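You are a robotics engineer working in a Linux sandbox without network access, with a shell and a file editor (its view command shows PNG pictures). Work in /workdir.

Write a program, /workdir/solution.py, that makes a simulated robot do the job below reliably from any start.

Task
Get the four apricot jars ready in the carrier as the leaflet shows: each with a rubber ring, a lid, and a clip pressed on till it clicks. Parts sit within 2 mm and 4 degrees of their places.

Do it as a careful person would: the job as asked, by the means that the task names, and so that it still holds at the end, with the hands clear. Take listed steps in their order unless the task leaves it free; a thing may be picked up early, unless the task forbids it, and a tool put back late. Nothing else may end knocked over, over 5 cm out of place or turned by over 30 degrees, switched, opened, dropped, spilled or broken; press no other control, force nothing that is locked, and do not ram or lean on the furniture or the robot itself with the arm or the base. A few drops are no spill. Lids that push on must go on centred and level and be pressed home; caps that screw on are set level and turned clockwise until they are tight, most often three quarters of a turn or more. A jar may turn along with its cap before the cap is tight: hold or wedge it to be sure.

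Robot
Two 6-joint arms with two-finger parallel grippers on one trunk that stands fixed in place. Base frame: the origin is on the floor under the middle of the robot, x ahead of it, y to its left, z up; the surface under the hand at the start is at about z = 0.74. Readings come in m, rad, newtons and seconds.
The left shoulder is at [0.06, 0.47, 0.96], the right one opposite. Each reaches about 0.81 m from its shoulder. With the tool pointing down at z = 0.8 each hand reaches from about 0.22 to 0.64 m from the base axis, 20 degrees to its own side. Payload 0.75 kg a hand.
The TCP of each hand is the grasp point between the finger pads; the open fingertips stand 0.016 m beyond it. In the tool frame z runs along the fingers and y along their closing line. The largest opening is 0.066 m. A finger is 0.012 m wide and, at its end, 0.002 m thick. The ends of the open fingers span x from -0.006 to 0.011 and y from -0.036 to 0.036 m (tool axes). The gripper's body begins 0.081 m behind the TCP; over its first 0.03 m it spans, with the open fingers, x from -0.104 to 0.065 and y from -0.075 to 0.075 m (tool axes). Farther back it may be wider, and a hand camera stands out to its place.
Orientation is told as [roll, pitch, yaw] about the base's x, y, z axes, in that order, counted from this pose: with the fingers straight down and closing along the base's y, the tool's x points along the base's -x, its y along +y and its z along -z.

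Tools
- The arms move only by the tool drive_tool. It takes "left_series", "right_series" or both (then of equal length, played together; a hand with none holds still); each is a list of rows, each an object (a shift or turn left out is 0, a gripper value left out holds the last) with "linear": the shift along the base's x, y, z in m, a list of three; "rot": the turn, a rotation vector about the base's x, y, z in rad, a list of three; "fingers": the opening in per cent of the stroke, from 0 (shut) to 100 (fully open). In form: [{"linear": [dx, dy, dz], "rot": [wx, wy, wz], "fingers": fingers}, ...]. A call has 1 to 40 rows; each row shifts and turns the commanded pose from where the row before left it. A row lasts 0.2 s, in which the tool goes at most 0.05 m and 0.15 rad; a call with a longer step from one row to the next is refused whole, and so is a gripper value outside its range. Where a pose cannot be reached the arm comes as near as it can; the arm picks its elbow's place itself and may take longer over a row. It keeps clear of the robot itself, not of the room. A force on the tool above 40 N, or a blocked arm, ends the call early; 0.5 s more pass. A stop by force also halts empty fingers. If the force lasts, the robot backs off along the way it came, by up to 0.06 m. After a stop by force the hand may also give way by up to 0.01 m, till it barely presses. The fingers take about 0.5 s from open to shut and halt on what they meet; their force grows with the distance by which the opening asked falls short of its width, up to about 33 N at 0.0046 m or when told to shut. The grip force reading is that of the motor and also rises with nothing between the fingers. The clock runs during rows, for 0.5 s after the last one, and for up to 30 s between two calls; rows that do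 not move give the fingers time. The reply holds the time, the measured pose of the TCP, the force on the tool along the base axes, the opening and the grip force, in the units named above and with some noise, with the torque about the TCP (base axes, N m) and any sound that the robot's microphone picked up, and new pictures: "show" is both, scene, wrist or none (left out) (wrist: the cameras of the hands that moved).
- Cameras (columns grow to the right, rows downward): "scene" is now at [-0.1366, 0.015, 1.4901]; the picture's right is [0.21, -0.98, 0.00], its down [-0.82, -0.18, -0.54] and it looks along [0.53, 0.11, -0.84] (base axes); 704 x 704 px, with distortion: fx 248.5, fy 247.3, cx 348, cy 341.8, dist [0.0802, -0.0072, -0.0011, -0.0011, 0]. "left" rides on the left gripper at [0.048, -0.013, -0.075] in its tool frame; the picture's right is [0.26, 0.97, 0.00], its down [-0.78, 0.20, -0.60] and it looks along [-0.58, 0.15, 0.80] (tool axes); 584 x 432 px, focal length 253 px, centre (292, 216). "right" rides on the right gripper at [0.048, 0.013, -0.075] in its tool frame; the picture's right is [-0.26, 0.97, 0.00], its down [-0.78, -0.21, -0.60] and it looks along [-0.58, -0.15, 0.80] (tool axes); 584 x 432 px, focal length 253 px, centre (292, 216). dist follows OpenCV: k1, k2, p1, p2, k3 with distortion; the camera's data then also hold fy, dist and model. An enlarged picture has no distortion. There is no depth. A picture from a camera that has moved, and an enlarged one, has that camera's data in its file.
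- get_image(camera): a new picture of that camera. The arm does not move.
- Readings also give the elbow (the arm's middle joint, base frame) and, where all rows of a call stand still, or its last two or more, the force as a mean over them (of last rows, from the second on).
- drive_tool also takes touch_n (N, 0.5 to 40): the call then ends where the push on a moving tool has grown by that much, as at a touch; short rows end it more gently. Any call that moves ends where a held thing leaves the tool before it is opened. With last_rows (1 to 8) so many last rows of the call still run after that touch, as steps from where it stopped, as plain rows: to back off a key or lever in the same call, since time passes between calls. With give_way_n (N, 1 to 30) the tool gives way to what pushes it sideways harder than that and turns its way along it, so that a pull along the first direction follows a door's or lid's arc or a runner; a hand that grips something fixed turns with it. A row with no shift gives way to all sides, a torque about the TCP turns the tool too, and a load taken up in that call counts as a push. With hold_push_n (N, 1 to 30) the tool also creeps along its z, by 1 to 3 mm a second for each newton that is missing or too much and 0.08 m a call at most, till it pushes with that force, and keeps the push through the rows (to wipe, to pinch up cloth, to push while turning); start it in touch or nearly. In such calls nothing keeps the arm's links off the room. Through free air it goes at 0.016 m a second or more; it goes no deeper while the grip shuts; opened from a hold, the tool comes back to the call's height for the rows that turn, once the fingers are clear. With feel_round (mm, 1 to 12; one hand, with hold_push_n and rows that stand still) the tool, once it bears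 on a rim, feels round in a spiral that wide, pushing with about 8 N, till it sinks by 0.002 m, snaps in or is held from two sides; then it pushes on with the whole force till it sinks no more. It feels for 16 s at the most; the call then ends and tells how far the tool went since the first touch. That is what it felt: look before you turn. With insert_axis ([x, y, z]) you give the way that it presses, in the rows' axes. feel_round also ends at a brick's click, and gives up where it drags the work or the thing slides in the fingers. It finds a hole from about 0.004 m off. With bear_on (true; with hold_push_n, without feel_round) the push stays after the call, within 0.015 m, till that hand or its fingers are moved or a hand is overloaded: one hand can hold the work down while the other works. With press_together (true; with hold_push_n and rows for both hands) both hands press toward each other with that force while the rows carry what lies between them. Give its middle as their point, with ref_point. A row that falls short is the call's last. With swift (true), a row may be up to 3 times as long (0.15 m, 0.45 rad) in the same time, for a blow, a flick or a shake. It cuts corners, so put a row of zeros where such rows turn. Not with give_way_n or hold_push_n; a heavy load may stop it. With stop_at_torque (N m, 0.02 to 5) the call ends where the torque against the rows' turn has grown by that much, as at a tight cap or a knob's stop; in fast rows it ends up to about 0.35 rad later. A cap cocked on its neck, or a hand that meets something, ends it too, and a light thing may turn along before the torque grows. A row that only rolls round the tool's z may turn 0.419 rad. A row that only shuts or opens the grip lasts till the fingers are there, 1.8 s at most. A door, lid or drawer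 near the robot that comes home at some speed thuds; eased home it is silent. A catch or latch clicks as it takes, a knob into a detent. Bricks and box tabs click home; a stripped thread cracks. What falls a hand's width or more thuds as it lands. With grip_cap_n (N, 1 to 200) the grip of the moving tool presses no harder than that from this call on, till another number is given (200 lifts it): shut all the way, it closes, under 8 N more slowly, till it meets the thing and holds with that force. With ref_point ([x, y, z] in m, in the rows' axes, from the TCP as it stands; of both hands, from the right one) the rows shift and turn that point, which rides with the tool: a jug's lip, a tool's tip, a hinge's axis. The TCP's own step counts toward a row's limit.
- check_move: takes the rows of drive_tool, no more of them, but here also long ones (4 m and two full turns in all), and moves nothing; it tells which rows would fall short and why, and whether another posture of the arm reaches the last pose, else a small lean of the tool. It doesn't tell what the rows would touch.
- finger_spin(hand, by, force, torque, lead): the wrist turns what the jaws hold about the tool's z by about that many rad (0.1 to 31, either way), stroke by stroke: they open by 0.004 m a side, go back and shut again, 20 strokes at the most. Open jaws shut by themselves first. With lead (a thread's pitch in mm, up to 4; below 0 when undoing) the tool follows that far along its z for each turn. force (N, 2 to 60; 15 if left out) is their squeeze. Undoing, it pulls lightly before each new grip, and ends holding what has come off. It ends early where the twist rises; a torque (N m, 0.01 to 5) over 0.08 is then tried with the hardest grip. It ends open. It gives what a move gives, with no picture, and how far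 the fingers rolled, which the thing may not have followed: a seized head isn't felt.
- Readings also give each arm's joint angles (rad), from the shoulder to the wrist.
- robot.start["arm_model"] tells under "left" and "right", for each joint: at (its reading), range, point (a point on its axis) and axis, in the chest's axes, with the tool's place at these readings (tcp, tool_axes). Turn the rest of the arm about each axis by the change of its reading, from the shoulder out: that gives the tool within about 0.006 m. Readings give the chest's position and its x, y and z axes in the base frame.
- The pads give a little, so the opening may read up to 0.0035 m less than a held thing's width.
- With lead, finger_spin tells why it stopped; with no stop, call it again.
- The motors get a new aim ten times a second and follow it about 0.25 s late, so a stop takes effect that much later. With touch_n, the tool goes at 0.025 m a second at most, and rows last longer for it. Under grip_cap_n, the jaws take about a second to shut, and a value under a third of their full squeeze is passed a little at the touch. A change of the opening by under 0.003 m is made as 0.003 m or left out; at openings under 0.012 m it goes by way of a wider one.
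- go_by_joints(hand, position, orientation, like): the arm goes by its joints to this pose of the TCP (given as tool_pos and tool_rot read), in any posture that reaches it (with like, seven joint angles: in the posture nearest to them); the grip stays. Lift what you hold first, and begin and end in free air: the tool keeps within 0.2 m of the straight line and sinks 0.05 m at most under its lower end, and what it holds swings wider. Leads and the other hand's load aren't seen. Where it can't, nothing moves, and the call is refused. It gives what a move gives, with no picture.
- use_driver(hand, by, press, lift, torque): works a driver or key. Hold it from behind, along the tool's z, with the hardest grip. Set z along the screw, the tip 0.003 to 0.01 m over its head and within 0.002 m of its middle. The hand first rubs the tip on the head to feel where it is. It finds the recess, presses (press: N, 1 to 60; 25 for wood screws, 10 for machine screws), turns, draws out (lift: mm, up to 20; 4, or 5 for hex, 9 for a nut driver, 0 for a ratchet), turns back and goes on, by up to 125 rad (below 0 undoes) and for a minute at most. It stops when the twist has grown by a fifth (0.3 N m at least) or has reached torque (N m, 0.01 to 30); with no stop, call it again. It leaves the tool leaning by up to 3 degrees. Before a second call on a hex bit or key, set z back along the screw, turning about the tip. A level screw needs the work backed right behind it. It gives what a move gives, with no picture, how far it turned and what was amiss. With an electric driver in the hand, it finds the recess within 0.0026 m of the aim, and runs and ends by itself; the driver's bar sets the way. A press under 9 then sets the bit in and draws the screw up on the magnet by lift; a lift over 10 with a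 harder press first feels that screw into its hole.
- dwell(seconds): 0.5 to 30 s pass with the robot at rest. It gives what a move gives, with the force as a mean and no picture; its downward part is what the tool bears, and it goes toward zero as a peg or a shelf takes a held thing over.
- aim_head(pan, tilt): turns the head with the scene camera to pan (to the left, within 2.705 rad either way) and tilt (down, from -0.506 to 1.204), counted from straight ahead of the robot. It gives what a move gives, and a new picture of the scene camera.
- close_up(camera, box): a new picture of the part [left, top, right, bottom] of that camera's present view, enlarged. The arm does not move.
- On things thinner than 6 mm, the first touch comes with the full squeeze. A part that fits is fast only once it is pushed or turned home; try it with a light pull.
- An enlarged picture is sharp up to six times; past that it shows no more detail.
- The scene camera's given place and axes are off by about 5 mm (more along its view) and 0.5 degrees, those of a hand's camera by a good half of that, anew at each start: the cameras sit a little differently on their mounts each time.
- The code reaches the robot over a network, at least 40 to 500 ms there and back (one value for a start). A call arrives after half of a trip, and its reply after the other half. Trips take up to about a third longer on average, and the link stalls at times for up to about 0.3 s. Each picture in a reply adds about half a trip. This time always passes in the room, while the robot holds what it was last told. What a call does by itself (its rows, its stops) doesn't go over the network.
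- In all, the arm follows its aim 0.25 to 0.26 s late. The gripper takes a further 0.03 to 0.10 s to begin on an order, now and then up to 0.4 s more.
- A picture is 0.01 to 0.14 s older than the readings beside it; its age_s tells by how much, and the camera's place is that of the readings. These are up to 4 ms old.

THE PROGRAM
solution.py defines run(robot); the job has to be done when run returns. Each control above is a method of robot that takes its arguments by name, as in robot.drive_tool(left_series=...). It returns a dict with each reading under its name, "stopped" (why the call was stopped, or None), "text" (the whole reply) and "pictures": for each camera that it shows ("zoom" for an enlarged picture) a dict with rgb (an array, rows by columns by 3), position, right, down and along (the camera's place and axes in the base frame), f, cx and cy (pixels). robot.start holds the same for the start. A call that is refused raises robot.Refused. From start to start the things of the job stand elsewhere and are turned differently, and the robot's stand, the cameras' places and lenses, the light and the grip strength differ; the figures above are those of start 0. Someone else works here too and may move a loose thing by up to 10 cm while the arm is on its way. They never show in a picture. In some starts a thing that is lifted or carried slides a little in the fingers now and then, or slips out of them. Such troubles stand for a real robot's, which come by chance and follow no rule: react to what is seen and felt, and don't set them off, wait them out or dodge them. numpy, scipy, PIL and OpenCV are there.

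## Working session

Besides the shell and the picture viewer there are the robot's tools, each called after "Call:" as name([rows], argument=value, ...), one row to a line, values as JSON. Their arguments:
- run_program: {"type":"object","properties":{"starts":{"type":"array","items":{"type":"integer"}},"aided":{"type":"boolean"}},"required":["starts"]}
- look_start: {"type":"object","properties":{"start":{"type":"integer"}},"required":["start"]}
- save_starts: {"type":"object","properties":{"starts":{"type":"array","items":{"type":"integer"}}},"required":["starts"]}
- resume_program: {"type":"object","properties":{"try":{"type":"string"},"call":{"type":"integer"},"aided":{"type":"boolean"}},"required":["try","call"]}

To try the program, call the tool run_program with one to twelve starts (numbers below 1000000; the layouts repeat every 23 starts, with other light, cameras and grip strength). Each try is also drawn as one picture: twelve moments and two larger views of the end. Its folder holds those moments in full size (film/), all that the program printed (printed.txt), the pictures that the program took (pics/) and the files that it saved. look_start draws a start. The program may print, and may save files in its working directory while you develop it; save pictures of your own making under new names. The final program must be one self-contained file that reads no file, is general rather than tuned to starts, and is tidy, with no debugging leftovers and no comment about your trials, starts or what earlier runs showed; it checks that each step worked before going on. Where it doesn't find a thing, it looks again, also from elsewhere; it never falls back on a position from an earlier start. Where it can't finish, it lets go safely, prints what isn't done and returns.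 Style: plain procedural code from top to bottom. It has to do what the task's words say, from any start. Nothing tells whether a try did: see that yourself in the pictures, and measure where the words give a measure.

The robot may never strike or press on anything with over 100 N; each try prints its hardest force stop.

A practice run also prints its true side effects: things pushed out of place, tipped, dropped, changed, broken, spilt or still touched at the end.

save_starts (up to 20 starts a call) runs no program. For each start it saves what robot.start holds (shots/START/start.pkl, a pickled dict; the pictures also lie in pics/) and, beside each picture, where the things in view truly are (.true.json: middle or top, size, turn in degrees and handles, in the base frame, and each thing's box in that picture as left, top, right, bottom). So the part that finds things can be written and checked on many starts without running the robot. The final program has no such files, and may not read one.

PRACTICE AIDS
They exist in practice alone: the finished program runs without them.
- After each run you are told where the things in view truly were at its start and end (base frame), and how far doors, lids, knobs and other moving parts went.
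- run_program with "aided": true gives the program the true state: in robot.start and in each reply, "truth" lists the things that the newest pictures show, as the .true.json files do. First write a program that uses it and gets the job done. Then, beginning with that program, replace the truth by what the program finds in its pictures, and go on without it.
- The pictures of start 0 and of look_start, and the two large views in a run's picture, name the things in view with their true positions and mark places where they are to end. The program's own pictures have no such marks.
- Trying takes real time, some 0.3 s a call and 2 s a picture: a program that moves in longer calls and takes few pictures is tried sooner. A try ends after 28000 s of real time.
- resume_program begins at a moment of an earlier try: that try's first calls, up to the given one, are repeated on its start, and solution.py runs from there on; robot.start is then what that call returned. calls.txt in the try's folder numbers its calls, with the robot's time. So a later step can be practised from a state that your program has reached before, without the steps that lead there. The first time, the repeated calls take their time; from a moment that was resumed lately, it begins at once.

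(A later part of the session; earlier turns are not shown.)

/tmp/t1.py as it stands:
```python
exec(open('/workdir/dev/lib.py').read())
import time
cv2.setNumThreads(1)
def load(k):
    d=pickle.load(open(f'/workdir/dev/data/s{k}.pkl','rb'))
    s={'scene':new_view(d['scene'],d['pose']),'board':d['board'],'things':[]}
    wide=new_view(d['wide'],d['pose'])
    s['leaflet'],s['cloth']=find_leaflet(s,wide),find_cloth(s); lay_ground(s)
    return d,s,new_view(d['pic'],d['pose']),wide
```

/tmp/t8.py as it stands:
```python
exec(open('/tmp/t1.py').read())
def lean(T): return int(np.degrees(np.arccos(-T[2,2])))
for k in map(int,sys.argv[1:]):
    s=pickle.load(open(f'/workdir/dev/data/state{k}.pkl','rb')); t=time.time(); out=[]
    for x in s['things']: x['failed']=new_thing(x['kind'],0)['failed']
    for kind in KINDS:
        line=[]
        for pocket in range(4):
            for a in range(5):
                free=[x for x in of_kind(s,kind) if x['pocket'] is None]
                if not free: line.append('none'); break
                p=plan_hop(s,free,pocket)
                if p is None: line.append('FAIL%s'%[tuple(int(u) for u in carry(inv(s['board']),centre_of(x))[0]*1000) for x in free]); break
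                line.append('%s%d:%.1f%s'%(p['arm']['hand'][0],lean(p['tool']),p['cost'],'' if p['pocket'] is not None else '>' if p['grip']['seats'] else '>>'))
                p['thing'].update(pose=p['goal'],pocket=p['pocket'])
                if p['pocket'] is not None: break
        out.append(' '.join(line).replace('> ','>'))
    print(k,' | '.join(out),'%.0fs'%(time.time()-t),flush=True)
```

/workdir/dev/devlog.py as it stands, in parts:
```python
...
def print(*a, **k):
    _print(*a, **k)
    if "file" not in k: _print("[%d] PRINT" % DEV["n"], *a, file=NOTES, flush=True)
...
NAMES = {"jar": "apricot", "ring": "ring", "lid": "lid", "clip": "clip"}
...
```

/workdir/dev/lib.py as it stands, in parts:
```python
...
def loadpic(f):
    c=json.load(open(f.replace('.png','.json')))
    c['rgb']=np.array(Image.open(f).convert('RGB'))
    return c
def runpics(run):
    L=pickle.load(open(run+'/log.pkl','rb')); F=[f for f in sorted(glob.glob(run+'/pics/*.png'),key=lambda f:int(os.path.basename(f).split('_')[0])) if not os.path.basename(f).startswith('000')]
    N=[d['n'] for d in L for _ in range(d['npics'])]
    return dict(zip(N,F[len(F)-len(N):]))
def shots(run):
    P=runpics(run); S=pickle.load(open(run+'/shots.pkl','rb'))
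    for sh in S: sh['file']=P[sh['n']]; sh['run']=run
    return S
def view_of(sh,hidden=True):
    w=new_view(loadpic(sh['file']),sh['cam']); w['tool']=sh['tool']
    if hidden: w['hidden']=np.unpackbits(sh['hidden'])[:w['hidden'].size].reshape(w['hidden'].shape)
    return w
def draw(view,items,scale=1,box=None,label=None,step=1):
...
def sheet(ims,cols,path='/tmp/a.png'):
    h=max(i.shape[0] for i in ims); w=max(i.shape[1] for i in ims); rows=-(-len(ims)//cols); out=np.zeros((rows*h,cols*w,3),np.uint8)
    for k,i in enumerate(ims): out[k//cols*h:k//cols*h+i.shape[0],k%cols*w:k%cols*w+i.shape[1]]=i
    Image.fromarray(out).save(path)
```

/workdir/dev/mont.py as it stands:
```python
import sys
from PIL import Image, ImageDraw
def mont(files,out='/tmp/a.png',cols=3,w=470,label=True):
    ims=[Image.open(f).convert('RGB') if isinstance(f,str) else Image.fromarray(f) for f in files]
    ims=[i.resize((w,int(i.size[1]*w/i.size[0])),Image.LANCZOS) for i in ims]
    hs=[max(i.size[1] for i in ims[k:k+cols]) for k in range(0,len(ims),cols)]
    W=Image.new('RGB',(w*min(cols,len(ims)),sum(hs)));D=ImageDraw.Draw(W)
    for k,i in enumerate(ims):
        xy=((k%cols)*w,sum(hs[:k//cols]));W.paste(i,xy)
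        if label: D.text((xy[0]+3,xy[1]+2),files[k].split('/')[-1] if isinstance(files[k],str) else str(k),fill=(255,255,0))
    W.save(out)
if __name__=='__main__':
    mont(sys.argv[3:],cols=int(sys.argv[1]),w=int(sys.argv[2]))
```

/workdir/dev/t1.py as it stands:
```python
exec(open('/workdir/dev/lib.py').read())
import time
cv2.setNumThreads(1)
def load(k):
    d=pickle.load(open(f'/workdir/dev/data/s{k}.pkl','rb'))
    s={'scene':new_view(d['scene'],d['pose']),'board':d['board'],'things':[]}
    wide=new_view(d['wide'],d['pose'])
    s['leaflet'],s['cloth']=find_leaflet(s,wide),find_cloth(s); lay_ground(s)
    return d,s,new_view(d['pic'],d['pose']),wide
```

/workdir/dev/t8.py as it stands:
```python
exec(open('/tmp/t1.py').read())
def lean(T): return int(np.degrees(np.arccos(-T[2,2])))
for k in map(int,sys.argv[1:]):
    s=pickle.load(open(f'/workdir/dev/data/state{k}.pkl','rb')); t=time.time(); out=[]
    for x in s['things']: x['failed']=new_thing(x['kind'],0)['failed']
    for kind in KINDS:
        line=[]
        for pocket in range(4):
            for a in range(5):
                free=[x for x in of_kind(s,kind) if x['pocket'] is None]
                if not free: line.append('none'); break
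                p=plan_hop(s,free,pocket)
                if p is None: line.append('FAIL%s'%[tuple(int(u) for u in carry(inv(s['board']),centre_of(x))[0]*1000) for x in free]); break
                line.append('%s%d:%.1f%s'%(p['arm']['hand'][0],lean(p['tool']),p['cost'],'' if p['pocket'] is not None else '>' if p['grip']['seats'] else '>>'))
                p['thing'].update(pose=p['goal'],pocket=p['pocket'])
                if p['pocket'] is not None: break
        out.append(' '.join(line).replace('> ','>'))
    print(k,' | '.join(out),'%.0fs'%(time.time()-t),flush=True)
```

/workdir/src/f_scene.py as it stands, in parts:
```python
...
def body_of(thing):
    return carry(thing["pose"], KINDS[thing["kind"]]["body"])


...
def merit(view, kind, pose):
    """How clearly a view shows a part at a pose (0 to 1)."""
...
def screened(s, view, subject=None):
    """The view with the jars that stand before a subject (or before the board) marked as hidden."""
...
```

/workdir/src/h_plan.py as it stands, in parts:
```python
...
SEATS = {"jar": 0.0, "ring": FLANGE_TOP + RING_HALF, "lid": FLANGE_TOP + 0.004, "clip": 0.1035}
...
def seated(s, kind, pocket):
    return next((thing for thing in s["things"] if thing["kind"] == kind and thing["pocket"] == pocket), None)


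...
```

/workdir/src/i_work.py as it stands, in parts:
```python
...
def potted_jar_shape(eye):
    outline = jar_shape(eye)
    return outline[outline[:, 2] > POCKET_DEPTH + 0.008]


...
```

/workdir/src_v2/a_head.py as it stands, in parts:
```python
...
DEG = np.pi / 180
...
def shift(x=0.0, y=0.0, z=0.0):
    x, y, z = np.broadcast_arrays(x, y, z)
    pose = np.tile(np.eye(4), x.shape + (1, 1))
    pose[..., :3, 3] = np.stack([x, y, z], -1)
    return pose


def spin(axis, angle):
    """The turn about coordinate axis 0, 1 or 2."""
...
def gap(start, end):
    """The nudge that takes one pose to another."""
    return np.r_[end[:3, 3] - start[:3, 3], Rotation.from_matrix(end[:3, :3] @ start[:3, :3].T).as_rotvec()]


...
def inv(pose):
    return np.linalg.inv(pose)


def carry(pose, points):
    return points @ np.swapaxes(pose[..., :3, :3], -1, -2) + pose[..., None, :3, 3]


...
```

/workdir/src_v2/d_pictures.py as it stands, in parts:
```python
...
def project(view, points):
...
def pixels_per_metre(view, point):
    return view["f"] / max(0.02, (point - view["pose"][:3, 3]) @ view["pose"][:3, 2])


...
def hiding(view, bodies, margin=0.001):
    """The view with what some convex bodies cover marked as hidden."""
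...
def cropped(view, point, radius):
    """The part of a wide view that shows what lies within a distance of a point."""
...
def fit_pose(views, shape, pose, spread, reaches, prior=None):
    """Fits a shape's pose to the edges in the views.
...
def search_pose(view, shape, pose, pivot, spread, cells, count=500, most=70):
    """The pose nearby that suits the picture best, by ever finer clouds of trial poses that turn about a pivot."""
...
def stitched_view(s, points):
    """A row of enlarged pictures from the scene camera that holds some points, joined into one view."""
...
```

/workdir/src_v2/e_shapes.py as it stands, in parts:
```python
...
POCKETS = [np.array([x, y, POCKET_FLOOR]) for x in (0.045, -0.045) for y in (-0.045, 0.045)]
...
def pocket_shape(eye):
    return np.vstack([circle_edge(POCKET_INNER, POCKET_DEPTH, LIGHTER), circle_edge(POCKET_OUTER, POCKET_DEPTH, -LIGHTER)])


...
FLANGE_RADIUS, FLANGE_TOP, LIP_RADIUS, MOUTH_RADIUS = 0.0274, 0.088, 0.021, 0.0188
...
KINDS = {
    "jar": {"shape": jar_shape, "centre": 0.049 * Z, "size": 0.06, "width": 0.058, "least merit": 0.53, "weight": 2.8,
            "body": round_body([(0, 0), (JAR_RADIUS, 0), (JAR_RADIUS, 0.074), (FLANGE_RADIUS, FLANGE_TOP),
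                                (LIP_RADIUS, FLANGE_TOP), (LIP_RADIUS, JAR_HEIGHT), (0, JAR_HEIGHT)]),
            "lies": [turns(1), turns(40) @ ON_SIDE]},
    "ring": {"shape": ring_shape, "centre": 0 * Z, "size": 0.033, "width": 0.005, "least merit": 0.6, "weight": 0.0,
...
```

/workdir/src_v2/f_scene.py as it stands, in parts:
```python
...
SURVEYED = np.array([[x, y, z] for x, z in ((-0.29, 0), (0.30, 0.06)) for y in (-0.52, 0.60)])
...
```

```bash
mkdir -p /tmp/w && cd /workdir && cp dev/t1.py dev/t8.py /tmp/ && cat > dev/t9.py <<'EOF'
# dataset of survey views with stacks and truth
exec(open('/workdir/dev/lib.py').read())
def surveys(run):
    L=pickle.load(open(run+'/log.pkl','rb')); P=runpics(run); S=pickle.load(open(run+'/shots.pkl','rb'))
    for f in sorted(glob.glob(run+'/state_*.pkl'),key=lambda f:int(f.split('_')[-1][:-4])):
        n=int(f.split('_')[-1][:-4]); s=pickle.load(open(f,'rb'))
        ns=[d['n'] for d in L if d['n']>n and d['call']=='close_up' and d['kw']['camera']=='scene']
        if not ns or not any(t['pocket'] is not None for t in s['things']): continue
        it=iter(ns)
        globals()['command']=lambda s,name,**kw:{'pictures':{'zoom':loadpic(P[next(it)])}}
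        view=stitched_view(s,carry(s['board'],SURVEYED))
        true={}
        for sh in S:
            if sh['n']<=n and sh['origin'] is not None:
                for t in sh['truth']:
                    c=np.array(t['centre'])-sh['origin']
                    for p in range(4):
                        if np.hypot(*(c-POCKETS[p])[:2])<0.008:
                            for kind,name in (('jar','apricot'),('ring','ring'),('lid','lid'),('clip','clip')):
                                if name in t['name']: true[kind,p]=((c-POCKETS[p])[:2],t['yaw'])
        yield n,s,view,true
EOF
cat > /tmp/a1.py <<'EOF'
exec(open('/workdir/dev/t9.py').read())
ims=[]
for n,s,view,true in surveys('/workdir/runs/031_start9'):
    k=sum(t['pocket'] is not None for t in s['things'])
    if k in (4,6,10,14):
        c=project(view,s['board'][:3,3]+[0,0,0.06]); 
        ims.append(draw(view,[],1.8,np.r_[c-[140,150],c+[140,150]],label=n))
sheet(ims,2)
EOF
python3 /tmp/a1.py
```

```text
(no output)
```

View /tmp/a.png

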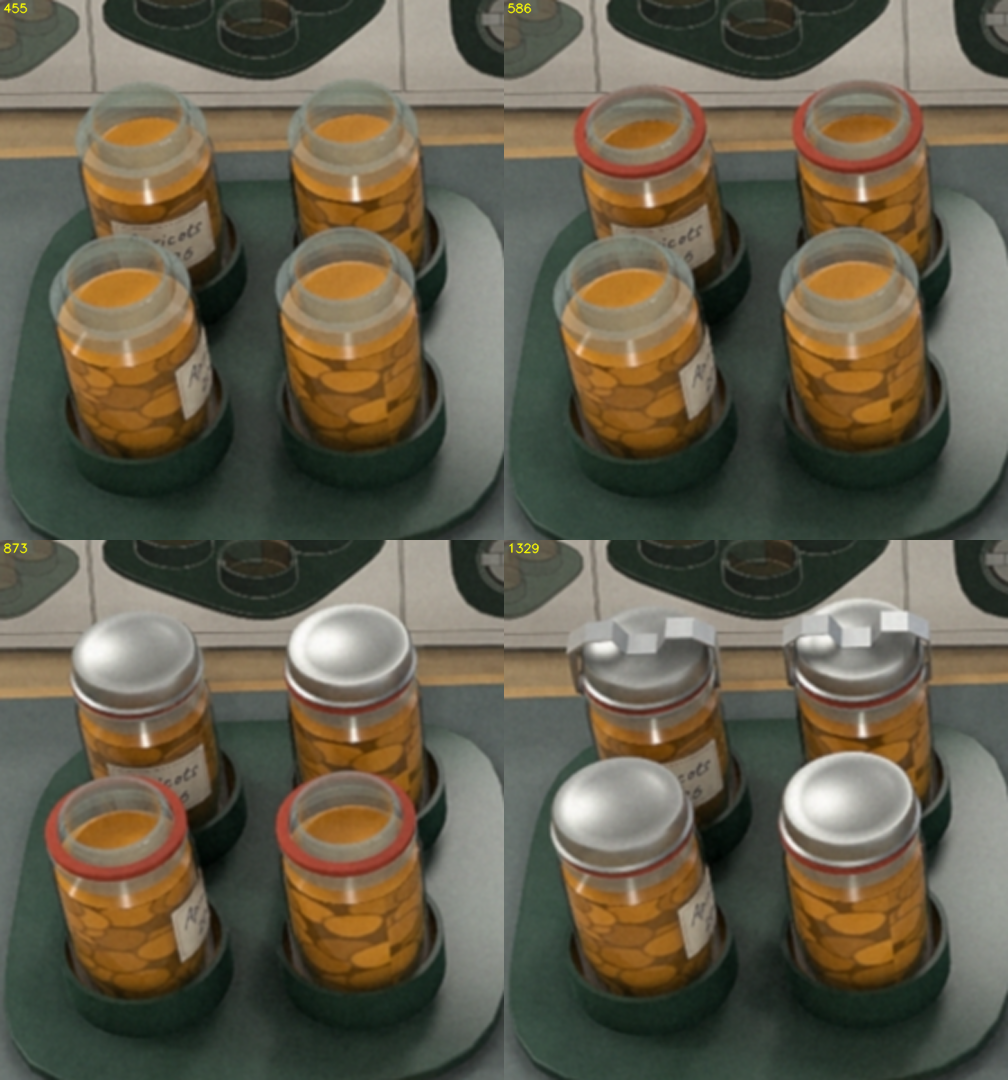

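```bash
cd /workdir && cat > /tmp/a2.py <<'EOF'
exec(open('/workdir/dev/t9.py').read())
D=[]
for k in (0,1,2,8,9,16,20,21):
    for n,s,view,true in surveys('/workdir/runs/031_start%d'%k):
        c=cropped(view,s['board'][:3,3]+[0,0,0.05],0.12)
        c['image']=c['image'].copy(); c['hidden']=c['hidden'].copy()
        s.pop('truth',None)
        D.append((k,n,s,c,true))
pickle.dump(D,open('/tmp/w/stacks.pkl','wb')); print(len(D), D[0][3]['size'])
EOF
python3 /tmp/a2.py
cat > /tmp/a3.py <<'EOF'
exec(open('/workdir/dev/lib.py').read())
D=pickle.load(open('/tmp/w/stacks.pkl','rb'))
R={}
for k,n,s,view,true in D:
    for p in range(4):
        parts={kind:seated(s,kind,p) for kind in KINDS}
        if not parts['jar'] or ('jar',p) not in true: continue
        top=[kind for kind in KINDS if parts[kind]][-1]
        for kind in KINDS:
            base=carry(s['board'],POCKETS[p])[0]
            pose=shift(*base+SEATS[kind]*Z-s['board'][:3,3])@s['board']@spin(2,np.pi/2)
            v=screened(s,view,parts['jar'])
            if kind=='lid' and top=='clip': v=hiding(v,[body_of(parts['clip'])[::9]])
            shape=potted_jar_shape if kind=='jar' else KINDS[kind]['shape']
            spread=np.array([0.0015,0.0015,0.00005,1e-4,1e-4,0.04 if kind=='clip' else 1e-4])
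            f=search_pose(v,shape,pose,pose[:3,3],spread,(2,1))
            f,_,share,hits=fit_pose([v],shape,f,2*spread,(2,1.5,1.5),pose)
            e=(f-pose)[:2,3]-true.get((kind,p),true['jar',p])[0]
            yaw=gap(pose,f)[5]/DEG-((true['clip',p][1]%180)-90 if ('clip',p) in true else 0)
            R.setdefault((kind,top),[]).append([*e*1000,share,merit(v,kind,f),yaw,k,n,p])
for key,r in sorted(R.items()):
    r=np.array(r); print(key,len(r),'bias',r[:,:2].mean(0).round(2),'sd',r[:,:2].std(0).round(2),'max',np.hypot(*r[:,:2].T).max().round(1),'share',np.percentile(r[:,2],[0,5,50,95,100]).round(2),'merit',np.percentile(r[:,3],[0,5,50,95,100]).round(2),'yaw %.1f'%r[:,4].std())
pickle.dump(R,open('/tmp/w/R.pkl','wb'))
EOF
time python3 /tmp/a3.py
```

```text
68 [442 442]
('clip', 'clip') 24 bias [0.52 0.3 ] sd [0.94 0.51] max 4.0 share [0.7  0.7  0.8  0.84 0.85] merit [0.62 0.63 0.72 0.75 0.76] yaw 0.6
('clip', 'jar') 79 bias [-0.05  0.41] sd [2.22 2.38] max 7.3 share [0.21 0.25 0.33 0.5  0.55] merit [0.19 0.22 0.28 0.43 0.46] yaw 3.7
('clip', 'lid') 64 bias [0.53 0.95] sd [2.77 2.73] max 6.3 share [0.2  0.23 0.31 0.42 0.44] merit [0.17 0.19 0.25 0.37 0.4 ] yaw 3.4
('clip', 'ring') 64 bias [0.82 0.01] sd [2.57 2.35] max 6.3 share [0.23 0.29 0.36 0.48 0.53] merit [0.23 0.25 0.32 0.44 0.46] yaw 3.7
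('jar', 'clip') 24 bias [-1.69 -0.11] sd [2.61 0.73] max 7.4 share [0.34 0.36 0.45 0.52 0.52] merit [0.35 0.36 0.42 0.46 0.47] yaw 1.5
('jar', 'jar') 79 bias [-0.08  0.05] sd [0.53 0.51] max 2.1 share [0.51 0.65 0.75 0.79 0.82] merit [0.47 0.57 0.66 0.72 0.72] yaw 0.0
('jar', 'lid') 64 bias [3.68 0.17] sd [1.77 0.86] max 6.9 share [0.31 0.33 0.42 0.48 0.68] merit [0.36 0.38 0.47 0.55 0.68] yaw 0.0
('jar', 'ring') 64 bias [0.36 0.3 ] sd [1.05 0.63] max 4.8 share [0.51 0.56 0.7  0.75 0.77] merit [0.52 0.57 0.66 0.7  0.71] yaw 0.0
('lid', 'clip') 24 bias [-3.03  0.99] sd [1.44 1.02] max 4.9 share [0.45 0.47 0.63 0.85 0.98] merit [0.4  0.41 0.5  0.56 0.61] yaw 1.5
('lid', 'jar') 79 bias [-1.64  1.24] sd [2.01 2.85] max 9.1 share [0.28 0.31 0.41 0.49 0.54] merit [0.27 0.29 0.38 0.44 0.57] yaw 0.0
('lid', 'lid') 64 bias [0.47 0.34] sd [1.23 0.65] max 6.1 share [0.44 0.83 0.98 1.   1.  ] merit [0.52 0.8  0.93 0.95 0.96] yaw 0.0
('lid', 'ring') 64 bias [-2.85  0.32] sd [2.18 1.04] max 6.9 share [0.32 0.35 0.49 0.61 0.65] merit [0.37 0.43 0.53 0.59 0.61] yaw 0.0
('ring', 'clip') 24 bias [-0.96  0.31] sd [2.29 1.64] max 5.2 share [0.12 0.15 0.19 0.21 0.24] merit [0.14 0.16 0.19 0.22 0.23] yaw 1.5
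('ring', 'jar') 79 bias [1.62 1.32] sd [3.52 3.75] max 8.2 share [0.02 0.05 0.09 0.2  0.22] merit [0.02 0.04 0.08 0.18 0.21] yaw 0.0
('ring', 'lid') 64 bias [-1.15  1.25] sd [1.96 1.34] max 5.5 share [0.12 0.14 0.19 0.25 0.69] merit [0.13 0.15 0.19 0.24 0.71] yaw 0.0
('ring', 'ring') 64 bias [0.79 0.26] sd [0.83 0.48] max 2.9 share [0.56 0.59 0.72 0.8  0.82] merit [0.61 0.63 0.73 0.78 0.8 ] yaw 0.0
real	0m21.648s
user	0m20.116s
sys	0m1.331s
```

```bash
cd /workdir && cat > /tmp/a4.py <<'EOF'
import pickle, numpy as np
R=pickle.load(open('/tmp/w/R.pkl','rb'))
for key in (('ring','ring'),('lid','lid'),('clip','clip')):
    r=np.array(R[key]); print(key)
    for k in np.unique(r[:,5]):
        print('  ',int(k),end=': ')
        for p in range(4):
            m=r[(r[:,5]==k)&(r[:,7]==p)]
            if len(m): print('p%d'%p,' '.join('%.1f/%.1f'%tuple(x[:2]) for x in m[[0,-1]][:min(2,len(m))]),end=' | ')
        print()
EOF
python3 /tmp/a4.py
```

```text
('ring', 'ring')
   0: p0 0.0/0.5 0.0/0.5 | p1 0.8/-0.4 0.8/-0.4 | p2 0.1/0.1 0.0/0.1 | p3 0.5/0.5 0.5/0.4 | 
   8: p0 0.2/-0.0 0.2/-0.0 | p1 0.2/0.2 0.4/0.6 | p2 0.3/0.0 0.4/1.4 | p3 0.5/0.4 0.7/0.8 | 
   9: p0 1.8/0.3 1.7/0.4 | p1 2.7/0.9 2.6/-0.0 | p2 1.7/0.8 1.7/0.7 | p3 2.4/1.2 2.3/1.2 | 
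   16: p0 -0.1/-0.2 -0.1/-0.2 | p1 0.4/-0.2 0.4/-0.2 | p2 0.5/-0.1 0.5/-0.1 | p3 0.5/-0.1 0.4/-0.2 | 
('lid', 'lid')
   0: p0 0.3/-0.2 0.3/-0.2 | p1 -0.3/-0.5 -0.3/-0.5 | p2 0.1/-0.4 0.0/-0.4 | p3 0.4/0.4 -5.8/1.8 | 
   8: p0 -0.4/1.1 -0.4/1.1 | p1 -0.2/0.5 -0.2/0.6 | p2 -0.1/0.6 -0.1/0.7 | p3 0.5/1.3 0.5/1.4 | 
   9: p0 1.4/0.3 1.4/0.3 | p1 2.2/-0.1 2.3/-0.1 | p2 1.5/0.7 2.5/1.5 | p3 2.4/1.5 2.4/1.4 | 
   16: p0 0.4/-0.4 0.4/-0.4 | p1 -0.2/-0.2 0.6/-0.2 | p2 0.2/-0.0 -0.1/0.1 | p3 0.1/0.2 0.6/0.2 | 
('clip', 'clip')
   0: p0 -0.1/0.5 -0.2/-0.4 | p1 -0.6/0.3 0.3/0.4 | p2 0.3/-0.2 | 
   8: p0 0.1/0.8 0.4/0.9 | p1 -0.1/0.7 -0.0/0.8 | p2 0.3/0.6 | 
   9: p0 1.2/0.4 0.7/0.0 | p1 3.9/-0.9 1.7/0.2 | p2 1.4/1.6 | 
   16: p0 -0.2/0.0 0.5/0.0 | p1 -0.3/0.2 0.6/0.1 | p2 0.0/-0.2 | 
```

```bash
cd /workdir && grep "SEAT jar\|board\|SEAT ring\|SEAT lid\|STOPPED" runs/031_start9/notes.txt | cut -c1-170; python3 - <<'EOF'
import pickle,numpy as np
S=pickle.load(open('/workdir/runs/031_start9/shots.pkl','rb'))
last=None
for sh in S:
    if sh['origin'] is not None:
        k=(tuple(sh['origin'].round(4)),tuple(sh['board'][:3,3].round(4)))
        if k!=last: print(sh['n'],k); last=k
EOF
```

```text
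[100] board (0.2 -0.1 -0.3 1.0 -1.4 -1.3) 
[100] SEAT jar 0 (-1.2 0.9 0.0) angle 0.0 jar (-1.2 0.9) TRUE (-1.0 1.0 0.0) tilt 0 yaw 142 jar (-1.0 1.0 0.0) tilt 0 yaw 142
[115] board (0.3 -0.1 -0.1 0.8 -1.6 -0.9) 
[115] SEAT jar 0 (-1.1 0.8 0.0) angle 0.0 jar (-1.1 0.8) TRUE (-1.0 1.0 0.0) tilt 0 yaw 143 jar (-1.0 1.0 0.0) tilt 0 yaw 143
[133] board (0.1 0.0 0.1 1.9 -2.2 -0.3) 
[133] SEAT jar 0 (-0.7 0.8 0.0) angle 0.0 jar (-0.7 0.8) TRUE (-1.0 1.0 0.0) tilt 0 yaw 143 jar (-1.0 1.0 0.0) tilt 0 yaw 143
[166] board (0.1 0.4 0.4 0.2 -1.0 -0.7) 
[166] SEAT jar 1 (1.1 0.2 0.0) angle 0.0 jar (1.1 0.2) TRUE (1.0 0.0 0.0) tilt 0 yaw -75 jar (1.0 0.0 0.0) tilt 0 yaw -75
[197] board (0.1 -0.3 0.4 -0.5 0.0 -0.0) 
[197] SEAT jar 2 (0.7 0.7 0.0) angle 0.0 jar (0.7 0.7) TRUE (1.0 1.0 0.0) tilt 0 yaw 120 jar (1.0 1.0 0.0) tilt 0 yaw 120
[214] STOPPED stopped in row 7 (left hand): the force on the tool passed its limit at 40 N (the readings are from after the stop); the commanded pose is now the measured 
[243] STOPPED stopped in row 4 (left hand): the force on the tool passed its limit at 40 N (the readings are from after the stop); the commanded pose is now the measured 
[274] STOPPED stopped in row 3 (left hand): the force on the tool passed its limit at 40 N (the readings are from after the stop); the commanded pose is now the measured 
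[276] STOPPED stopped in row 6 (left hand): the held thing left the tool; the commanded pose is now the measured one
[296] STOPPED stopped in row 3 (left hand): the force on the tool passed its limit at 40 N (the readings are from after the stop); the commanded pose is now the measured 
[311] board moved [-0.0026 -0.0003 -0.     -0.      0.      0.0077]
[324] STOPPED stopped in row 4 (left hand): the force on the tool passed its limit at 40 N (the readings are from after the stop); the commanded pose is now the measured 
[354] STOPPED stopped in row 5 (left hand): the force on the tool passed its limit at 40 N (the readings are from after the stop); the commanded pose is now the measured 
[364] STOPPED stopped in row 4 (left hand): the force on the tool passed its limit at 40 N (the readings are from after the stop); the commanded pose is now the measured 
[386] STOPPED stopped in row 3 (left hand): the force on the tool passed its limit at 40 N (the readings are from after the stop); the commanded pose is now the measured 
[434] board moved [-0.0008 -0.0004 -0.      0.     -0.      0.0013]
[455] board (0.8 0.5 1.8 0.1 2.2 -0.3) 
[455] SEAT jar 3 (1.2 -0.0 0.0) angle 0.0 jar (1.2 -0.0) TRUE (-0.0 -1.0 0.0) tilt 0 yaw -2 jar (-0.0 -1.0 0.0) tilt 0 yaw -2
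[489] SEAT ring 0 (-0.3 0.4 -0.0) angle 0.0 jar (0.4 -0.3) TRUE (-1.0 0.0 0.4) tilt 0 yaw -30 jar (-0.0 0.0 0.0) tilt 0 yaw 143
[564] SEAT ring 1 (0.9 -0.1 0.1) angle 0.0 jar (2.0 0.1) TRUE (1.0 0.0 0.4) tilt 0 yaw 45 jar (1.0 0.0 0.0) tilt 0 yaw -74
[586] SEAT ring 1 (0.6 -0.1 -0.2) angle 0.0 jar (0.6 1.8) TRUE (-1.0 1.0 0.4) tilt 0 yaw 45 jar (-1.0 1.0 0.0) tilt 0 yaw -75
[618] SEAT ring 2 (-0.4 0.2 0.5) angle 0.0 jar (2.2 0.4) TRUE (1.0 0.0 0.4) tilt 0 yaw -45 jar (1.0 -1.0 0.0) tilt 0 yaw 121
[645] SEAT ring 2 (-0.3 0.5 0.7) angle 0.0 jar (-0.8 0.5) TRUE (-2.0 0.0 0.4) tilt 0 yaw -45 jar (-2.0 -1.0 0.0) tilt 0 yaw 121
[699] SEAT ring 3 (0.3 -0.2 0.1) angle 0.0 jar (0.4 1.1) TRUE (-1.0 0.0 0.4) tilt 0 yaw -70 jar (-1.0 0.0 0.0) tilt 0 yaw -3
[738] SEAT lid 0 (1.5 1.4 -0.0) angle 0.0 jar (0.4 -0.3) TRUE (1.0 1.0 -0.2) tilt 0 yaw -41 jar (-0.0 0.0 0.0) tilt 0 yaw 143
[766] SEAT lid 0 (0.4 0.9 -0.1) angle 0.0 jar (1.7 1.0) TRUE (1.0 1.0 -0.2) tilt 0 yaw 4 jar (1.0 1.0 0.0) tilt 0 yaw 143
[787] SEAT lid 0 (0.9 2.2 -0.2) angle 0.0 jar (-0.3 -0.3) TRUE (-0.0 2.0 -0.2) tilt 0 yaw 5 jar (-0.0 1.0 0.0) tilt 0 yaw 143
[817] SEAT lid 0 (0.2 0.3 -0.1) angle 0.0 jar (-0.0 1.4) TRUE (-1.0 1.0 -0.2) tilt 0 yaw 32 jar (-1.0 1.0 0.0) tilt 0 yaw 142
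[873] SEAT lid 1 (-0.5 -0.1 -0.1) angle 0.0 jar (0.2 1.2) TRUE (-2.0 1.0 -0.2) tilt 0 yaw -118 jar (-1.0 1.0 0.0) tilt 0 yaw -75
[907] SEAT lid 2 (1.0 0.3 -0.3) angle 0.0 jar (-1.1 0.7) TRUE (-1.0 0.0 -0.2) tilt 0 yaw -30 jar (-1.0 0.0 0.0) tilt 0 yaw 121
[966] SEAT lid 3 (0.5 -0.3 -0.1) angle 0.0 jar (0.6 0.8) TRUE (-1.0 -1.0 -0.2) tilt 0 yaw 15 jar (-0.0 0.0 0.0) tilt 0 yaw -3
76 ((np.float64(0.54), np.float64(0.125), np.float64(0.749)), (np.float64(0.5434), np.float64(0.1279), np.float64(0.7394)))
313 ((np.float64(0.538), np.float64(0.125), np.float64(0.749)), (np.float64(0.5408), np.float64(0.1276), np.float64(0.7394)))
436 ((np.float64(0.538), np.float64(0.125), np.float64(0.749)), (np.float64(0.54), np.float64(0.1272), np.float64(0.7394)))
1058 ((np.float64(0.537), np.float64(0.125), np.float64(0.749)), (np.float64(0.54), np.float64(0.1272), np.float64(0.7394)))
1081 ((np.float64(0.538), np.float64(0.125), np.float64(0.749)), (np.float64(0.54), np.float64(0.1272), np.float64(0.7394)))
1149 ((np.float64(0.537), np.float64(0.125), np.float64(0.749)), (np.float64(0.54), np.float64(0.1272), np.float64(0.7394)))
1189 ((np.float64(0.538), np.float64(0.125), np.float64(0.749)), (np.float64(0.54), np.float64(0.1272), np.float64(0.7394)))
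1273 ((np.float64(0.539), np.float64(0.125), np.float64(0.749)), (np.float64(0.54), np.float64(0.1272), np.float64(0.7394)))
1365 ((np.float64(0.538), np.float64(0.125), np.float64(0.749)), (np.float64(0.54), np.float64(0.1272), np.float64(0.7394)))
```

```bash
cd /workdir && cat > /tmp/a5.py <<'EOF'
exec(open('/workdir/dev/t9.py').read())
def rims(eye): return np.vstack([pocket_shape(eye) + np.r_[pocket, np.zeros(8)] for pocket in POCKETS])
for k in (0,8,9,16):
    print(k); first=None
    for n,s,view,true in surveys('/workdir/runs/031_start%d'%k):
        first=s['board'] if first is None else first
        v=screened(s,view); spread=[0.01, 0.01, 1e-5, 1e-5, 1e-5, 0.03]
        b,_,share,hits=fit_pose([v],board_shape,s['board'],spread,(3,2,1.5))
        c,_,share2,hits2=fit_pose([v],rims,s['board'],[0.01,0.01,1e-5,1e-5,1e-5,1e-5],(3,2,1.5))
        print('  %d: %s %.2f %d rims %s %.2f %d'%(n,(gap(first,b)[[0,1,5]]*1000).round(1),share,hits,(gap(first,c)[:2]*1000).round(1),share2,hits2)) if n%2 or k==9 else 0
EOF
python3 /tmp/a5.py
```

```text
0
  117: [-0.  -0.   0.1] 0.81 705 rims [ 0. -0.] 0.96 250
  187: [-0. -0. -0.] 0.78 582 rims [ 0.1 -0. ] 0.93 124
  269: [-0. -0. -0.] 0.77 523 rims [-0.  0.] 0.77 53
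  299: [-0.  0. -0.] 0.77 524 rims [-0.  0.] 0.76 52
  331: [-0.  0.  0.] 0.79 539 rims [-0.1  0. ] 0.76 53
  473: [-0.1  0.  -0. ] 0.78 530 rims [0.1 0.1] 0.59 39
8
  325: [-0.1  0.1 -0.1] 0.79 543 rims [-0.4  0.2] 0.73 51
  363: [-0.1  0.1 -0.1] 0.81 557 rims [-0.2  0.2] 0.74 52
  569: [-0.1  0.3 -0.1] 0.83 568 rims [0.1 0.5] 0.70 49
  669: [-0.1  0.3 -0.1] 0.83 566 rims [0.3 0.6] 0.62 43
  753: [-0.1  0.3 -0.1] 0.83 567 rims [0.1 0.7] 0.62 41
  811: [-0.1  0.3 -0.1] 0.82 562 rims [0.  0.8] 0.56 38
  923: [-0.1  0.3 -0.1] 0.83 567 rims [0.3 0.8] 0.53 36
9
  133: [0.  0.  0.1] 0.79 675 rims [ 0.1 -0. ] 0.94 240
  166: [0.1 0.  0.1] 0.76 598 rims [ 0.2 -0. ] 0.86 168
  197: [0. 0. 0.] 0.75 552 rims [ 0.2 -0.1] 0.84 108
  455: [-3.4 -0.7  9.2] 0.70 474 rims [-2.  -0.3] 0.63 37
  489: [-3.4 -0.7  9.1] 0.72 485 rims [-1.8 -0.2] 0.58 35
  586: [-3.4 -0.7  9.2] 0.71 479 rims [-2.  -0.1] 0.64 41
  645: [-3.4 -0.6  9.2] 0.74 500 rims [-2.2 -0.1] 0.63 39
  699: [-3.4 -0.6  9.2] 0.75 505 rims [-2.  -0.1] 0.65 40
  817: [-3.4 -0.6  9.2] 0.75 511 rims [-2.2 -0.1] 0.63 40
  873: [-3.4 -0.6  9.2] 0.74 504 rims [-2.1 -0.1] 0.59 37
  907: [-3.4 -0.6  9.2] 0.75 508 rims [-2.2 -0.1] 0.62 39
  966: [-3.4 -0.6  9.2] 0.76 512 rims [-2.2 -0.1] 0.61 39
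  1111: [-3.4 -0.6  9.2] 0.75 510 rims [-2.  -0.1] 0.59 38
  1329: [-3.  -0.8  9.1] 0.76 511 rims [-0.9 -0.3] 0.55 30
  1401: [-3.  -0.7  9. ] 0.77 513 rims [-1.2 -0.2] 0.57 33
16
  97: [ 0.  -0.  -0.1] 0.83 722 rims [ 0.1 -0.1] 1.00 258
  125: [ 0.  -0.  -0.2] 0.81 649 rims [ 0.1 -0.1] 1.00 196
  159: [ 0.  -0.  -0.1] 0.80 597 rims [ 0.2 -0.1] 1.00 132
  235: [ 0.  -0.  -0.1] 0.80 546 rims [ 0.1 -0.1] 0.97 71
  291: [ 0.  -0.  -0.1] 0.82 565 rims [ 0.  -0.1] 0.96 70
  401: [ 0.1  0.  -0. ] 0.83 570 rims [-0.1 -0. ] 0.78 57
  427: [ 0.  0. -0.] 0.84 574 rims [-0.1  0. ] 0.79 57
  663: [-0.2  0.   0. ] 0.86 592 rims [-0.5 -0.1] 0.79 60
```

```bash
cd /workdir && cat > /tmp/a6.py <<'EOF'
exec(open('/workdir/dev/lib.py').read())
D=pickle.load(open('/tmp/w/stacks.pkl','rb'))
def rims(eye): return np.vstack([pocket_shape(eye) + np.r_[pocket, np.zeros(8)] for pocket in POCKETS])
def low_jar(eye):
    o=potted_jar_shape(eye); return o[o[:,2]<FLANGE_TOP-0.001]
R={}
for k,n,s,view,true in D:
    v=hiding(view,[body_of(t)[::9] for t in s['things'] if t['pocket'] is not None])
    c,_,share2,hits2=fit_pose([v],rims,s['board'],[0.01,0.01,1e-5,1e-5,1e-5,1e-5],(3,2,1.5))
    R.setdefault(('rims','x'),[]).append([*(c-s['board'])[:2,3]*1000*(k!=9),share2,hits2,0,k,n,0])
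    for p in range(4):
        parts={kind:seated(s,kind,p) for kind in KINDS}
        if not parts['jar'] or ('jar',p) not in true: continue
        top=[kind for kind in KINDS if parts[kind]][-1]
        for name,kind,shape in ((top,top,potted_jar_shape if top=='jar' else KINDS[top]['shape']),('low','jar',low_jar)):
            base=carry(c,POCKETS[p])[0]
            pose=shift(*base+SEATS[kind]*Z-s['board'][:3,3])@s['board']@spin(2,np.pi/2)
            v=screened(s,view,parts['jar'])
            if name=='low': v=hiding(v,[body_of(parts[x])[::9] for x in ('lid',) if parts[x]],0)
            spread=np.array([0.0015,0.0015,0.00005,1e-4,1e-4,0.04 if kind=='clip' else 1e-4])
            f=search_pose(v,shape,pose,pose[:3,3],spread,(2,1))
            f,_,share,hits=fit_pose([v],shape,f,2*spread,(2,1.5,1.5),pose)
            e=(f-pose)[:2,3]-true.get((kind,p),true['jar',p])[0]
            R.setdefault((name,top),[]).append([*e*1000,share,hits,0,k,n,p])
for key,r in sorted(R.items()):
    r=np.array(r); print(key,len(r),'bias',np.median(r[:,:2],0).round(2),'sd',r[:,:2].std(0).round(2),'err',np.percentile(np.hypot(*r[:,:2].T),[50,80,90,95,100]).round(1),'share',np.percentile(r[:,2],[0,5,50]).round(2),'hits',np.percentile(r[:,3],[0,5,50]).round(0))
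EOF
python3 /tmp/a6.py
cat > /tmp/a7.py <<'EOF'
exec(open('/workdir/dev/lib.py').read())
TC={"jar": 0.049, "ring": 0, "lid": 0.0052, "clip": -0.0066}; NAMES = {"jar": "apricot", "ring": "ring", "lid": "lid", "clip": "clip"}
def terr(sh,pose):
    p=inv(sh['board'])@pose; c=carry(p,TC[sh['kind']]*Z)[0]
    T=[t for t in sh['truth'] if NAMES[sh['kind']] in t['name']]
    if not T or sh['origin'] is None: return np.nan
    e=min((np.linalg.norm(np.array(t['centre'])-sh['origin']-c) for t in T)); return e*1000 if e<0.03 else np.nan
def tight(view,kind,pose):
    model=KINDS[kind]; pivot=carry(pose,model['centre'])[0]; view=cropped(view,pivot,model['size']+0.01)
    cell=max(2,round(0.0015*pixels_per_metre(view,pivot))); spread=np.array([0.0015]*3+[0.008]*3)
    f=search_pose(view,model['shape'],pose,pivot,spread,sorted({cell,(cell+1)//2,2,1})[::-1])
    return fit_pose([view],model['shape'],f,2*spread,(2,1.5,1.5))
R=[]
for k in (0,1,2,8,9,16,20,21):
    run='/workdir/runs/031_start%d'%k; S=shots(run); L={d['n']:d for d in pickle.load(open(run+'/log.pkl','rb'))}
    for a,b in zip(S,S[1:]):
        if a['kind']==b['kind'] and a['kind'] in KINDS and 2<=b['n']-a['n']<=6 and not any(L[b['n']]['load'].values()) and not any(L[a['n']]['load'].values()) and not any(L[m]['call']=='close_up' and L[m]['kw']['camera']=='scene' for m in range(a['n'],b['n'])):
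            v=view_of(b); kind=a['kind']
            f,_,share,hits=tight(v,kind,a['pose'])
            g,_,share0,hits0=tight(v,kind,shift(0.012,0.012)@a['pose'])
            R.append((kind,k,b['n'],merit(view_of(a),kind,a['pose']),merit(v,kind,b['pose']),merit(v,kind,f),share,hits,terr(a,a['pose']),terr(b,b['pose']),terr(b,f),merit(v,kind,g),share0,hits0))
pickle.dump(R,open('/tmp/w/H.pkl','wb'))
for kind in KINDS:
    r=np.array([x[1:] for x in R if x[0]==kind]); print(kind,len(r))
    for name,c in zip('m_first m_free m_tight share hits e_first e_free e_tight m_null share_null hits_null'.split(),r[:,2:].T): print('   %-10s'%name,np.nanpercentile(c,[0,10,50,90,100]).round(2))
EOF
time python3 /tmp/a7.py
```

```text
('clip', 'clip') 24 bias [-0.01  0.06] sd [0.62 0.44] err [0.5 1.  1.3 1.5 1.9] share [0.68 0.7  0.8 ] hits [ 91.  93. 106.]
('jar', 'jar') 79 bias [-0.28 -0.03] sd [0.34 0.42] err [0.5 0.7 1.  1.1 2. ] share [0.5  0.65 0.75] hits [ 96. 124. 143.]
('lid', 'lid') 64 bias [ 0.19 -0.07] sd [1.04 0.45] err [0.5 0.8 1.2 1.3 7.4] share [0.42 0.83 0.98] hits [33. 66. 77.]
('low', 'clip') 24 bias [ 0.53 -0.11] sd [0.92 0.48] err [0.8 1.2 2.2 2.7 2.9] share [0.45 0.58 0.68] hits [24. 31. 36.]
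('low', 'jar') 79 bias [ 0.13 -0.21] sd [1.13 0.43] err [0.7 1.6 2.2 2.4 3.8] share [0.46 0.51 0.64] hits [32. 36. 45.]
('low', 'lid') 64 bias [1.11 0.11] sd [1.44 0.55] err [1.6 2.5 2.9 3.3 4.4] share [0.41 0.46 0.62] hits [22. 25. 34.]
('low', 'ring') 64 bias [-0.75 -0.08] sd [1.11 0.62] err [1.3 1.8 2.1 2.3 2.3] share [0.35 0.4  0.6 ] hits [25. 28. 42.]
('rims', 'x') 68 bias [0. 0.] sd [0.14 0.22] err [0.1 0.3 0.5 0.7 0.8] share [0.57 0.59 0.79] hits [29. 34. 54.]
('ring', 'ring') 64 bias [ 0.44 -0.08] sd [0.36 0.35] err [0.5 0.8 1.2 1.4 1.7] share [0.56 0.59 0.71] hits [45. 47. 56.]
jar 56
   m_first    [0.52 0.7  0.76 0.82 0.88]
   m_free     [0.35 0.38 0.63 0.78 0.83]
   m_tight    [0.37 0.4  0.63 0.78 0.83]
   share      [0.46 0.54 0.7  0.83 0.85]
   hits       [ 62.   73.  116.5 163.  196. ]
   e_first    [ 0.11  0.37  1.26 20.45 20.54]
   e_free     [ 0.18  0.42  1.24 19.66 21.09]
   e_tight    [ 0.16  0.4   1.23 19.41 20.19]
   m_null     [0.07 0.11 0.21 0.33 0.48]
   share_null [0.08 0.11 0.22 0.38 0.6 ]
   hits_null  [ 11.   19.5  35.5  60.  104. ]
ring 20
   m_first    [0.79 0.82 0.86 0.92 0.92]
   m_free     [0.44 0.52 0.66 0.74 0.76]
   m_tight    [0.49 0.57 0.64 0.74 0.76]
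   share      [0.43 0.5  0.62 0.78 0.82]
   hits       [24.  27.9 43.  52.2 54. ]
   e_first    [0.36 0.44 0.73 1.36 3.03]
   e_free     [0.47 0.62 0.85 2.13 2.92]
   e_tight    [0.46 0.55 0.73 1.41 2.85]
   m_null     [0.12 0.13 0.16 0.22 0.4 ]
   share_null [0.03 0.05 0.1  0.19 0.4 ]
   hits_null  [ 1.   2.   5.5 12.4 30. ]
lid 21
   m_first    [0.41 0.79 0.87 0.93 0.93]
   m_free     [0.68 0.72 0.8  0.86 0.96]
   m_tight    [0.55 0.71 0.81 0.88 0.96]
   share      [0.45 0.69 0.83 0.89 1.  ]
   hits       [18. 43. 55. 62. 64.]
   e_first    [0.16 0.3  0.98 2.32 2.5 ]
   e_free     [0.13 0.16 0.76 2.5  2.7 ]
   e_tight    [0.11 0.16 0.9  2.2  2.66]
   m_null     [0.06 0.09 0.15 0.23 0.36]
   share_null [0.04 0.09 0.12 0.27 0.35]
   hits_null  [ 1.  3.  7. 20. 26.]
clip 25
   m_first    [0.62 0.68 0.73 0.79 0.8 ]
   m_free     [0.65 0.67 0.73 0.8  0.82]
   m_tight    [0.67 0.68 0.73 0.8  0.82]
   share      [0.64 0.67 0.73 0.82 0.83]
   hits       [ 44.   85.4  94.  105.2 108. ]
   e_first    [0.6  0.85 1.17 4.07 4.87]
   e_free     [0.34 0.62 1.36 3.91 4.59]
   e_tight    [0.45 0.62 1.33 3.91 4.59]
   m_null     [0.06 0.11 0.16 0.18 0.29]
   share_null [0.08 0.09 0.15 0.2  0.33]
   hits_null  [10.  11.4 17.  25.6 27. ]
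real	0m21.854s
user	0m19.066s
sys	0m0.677s
```

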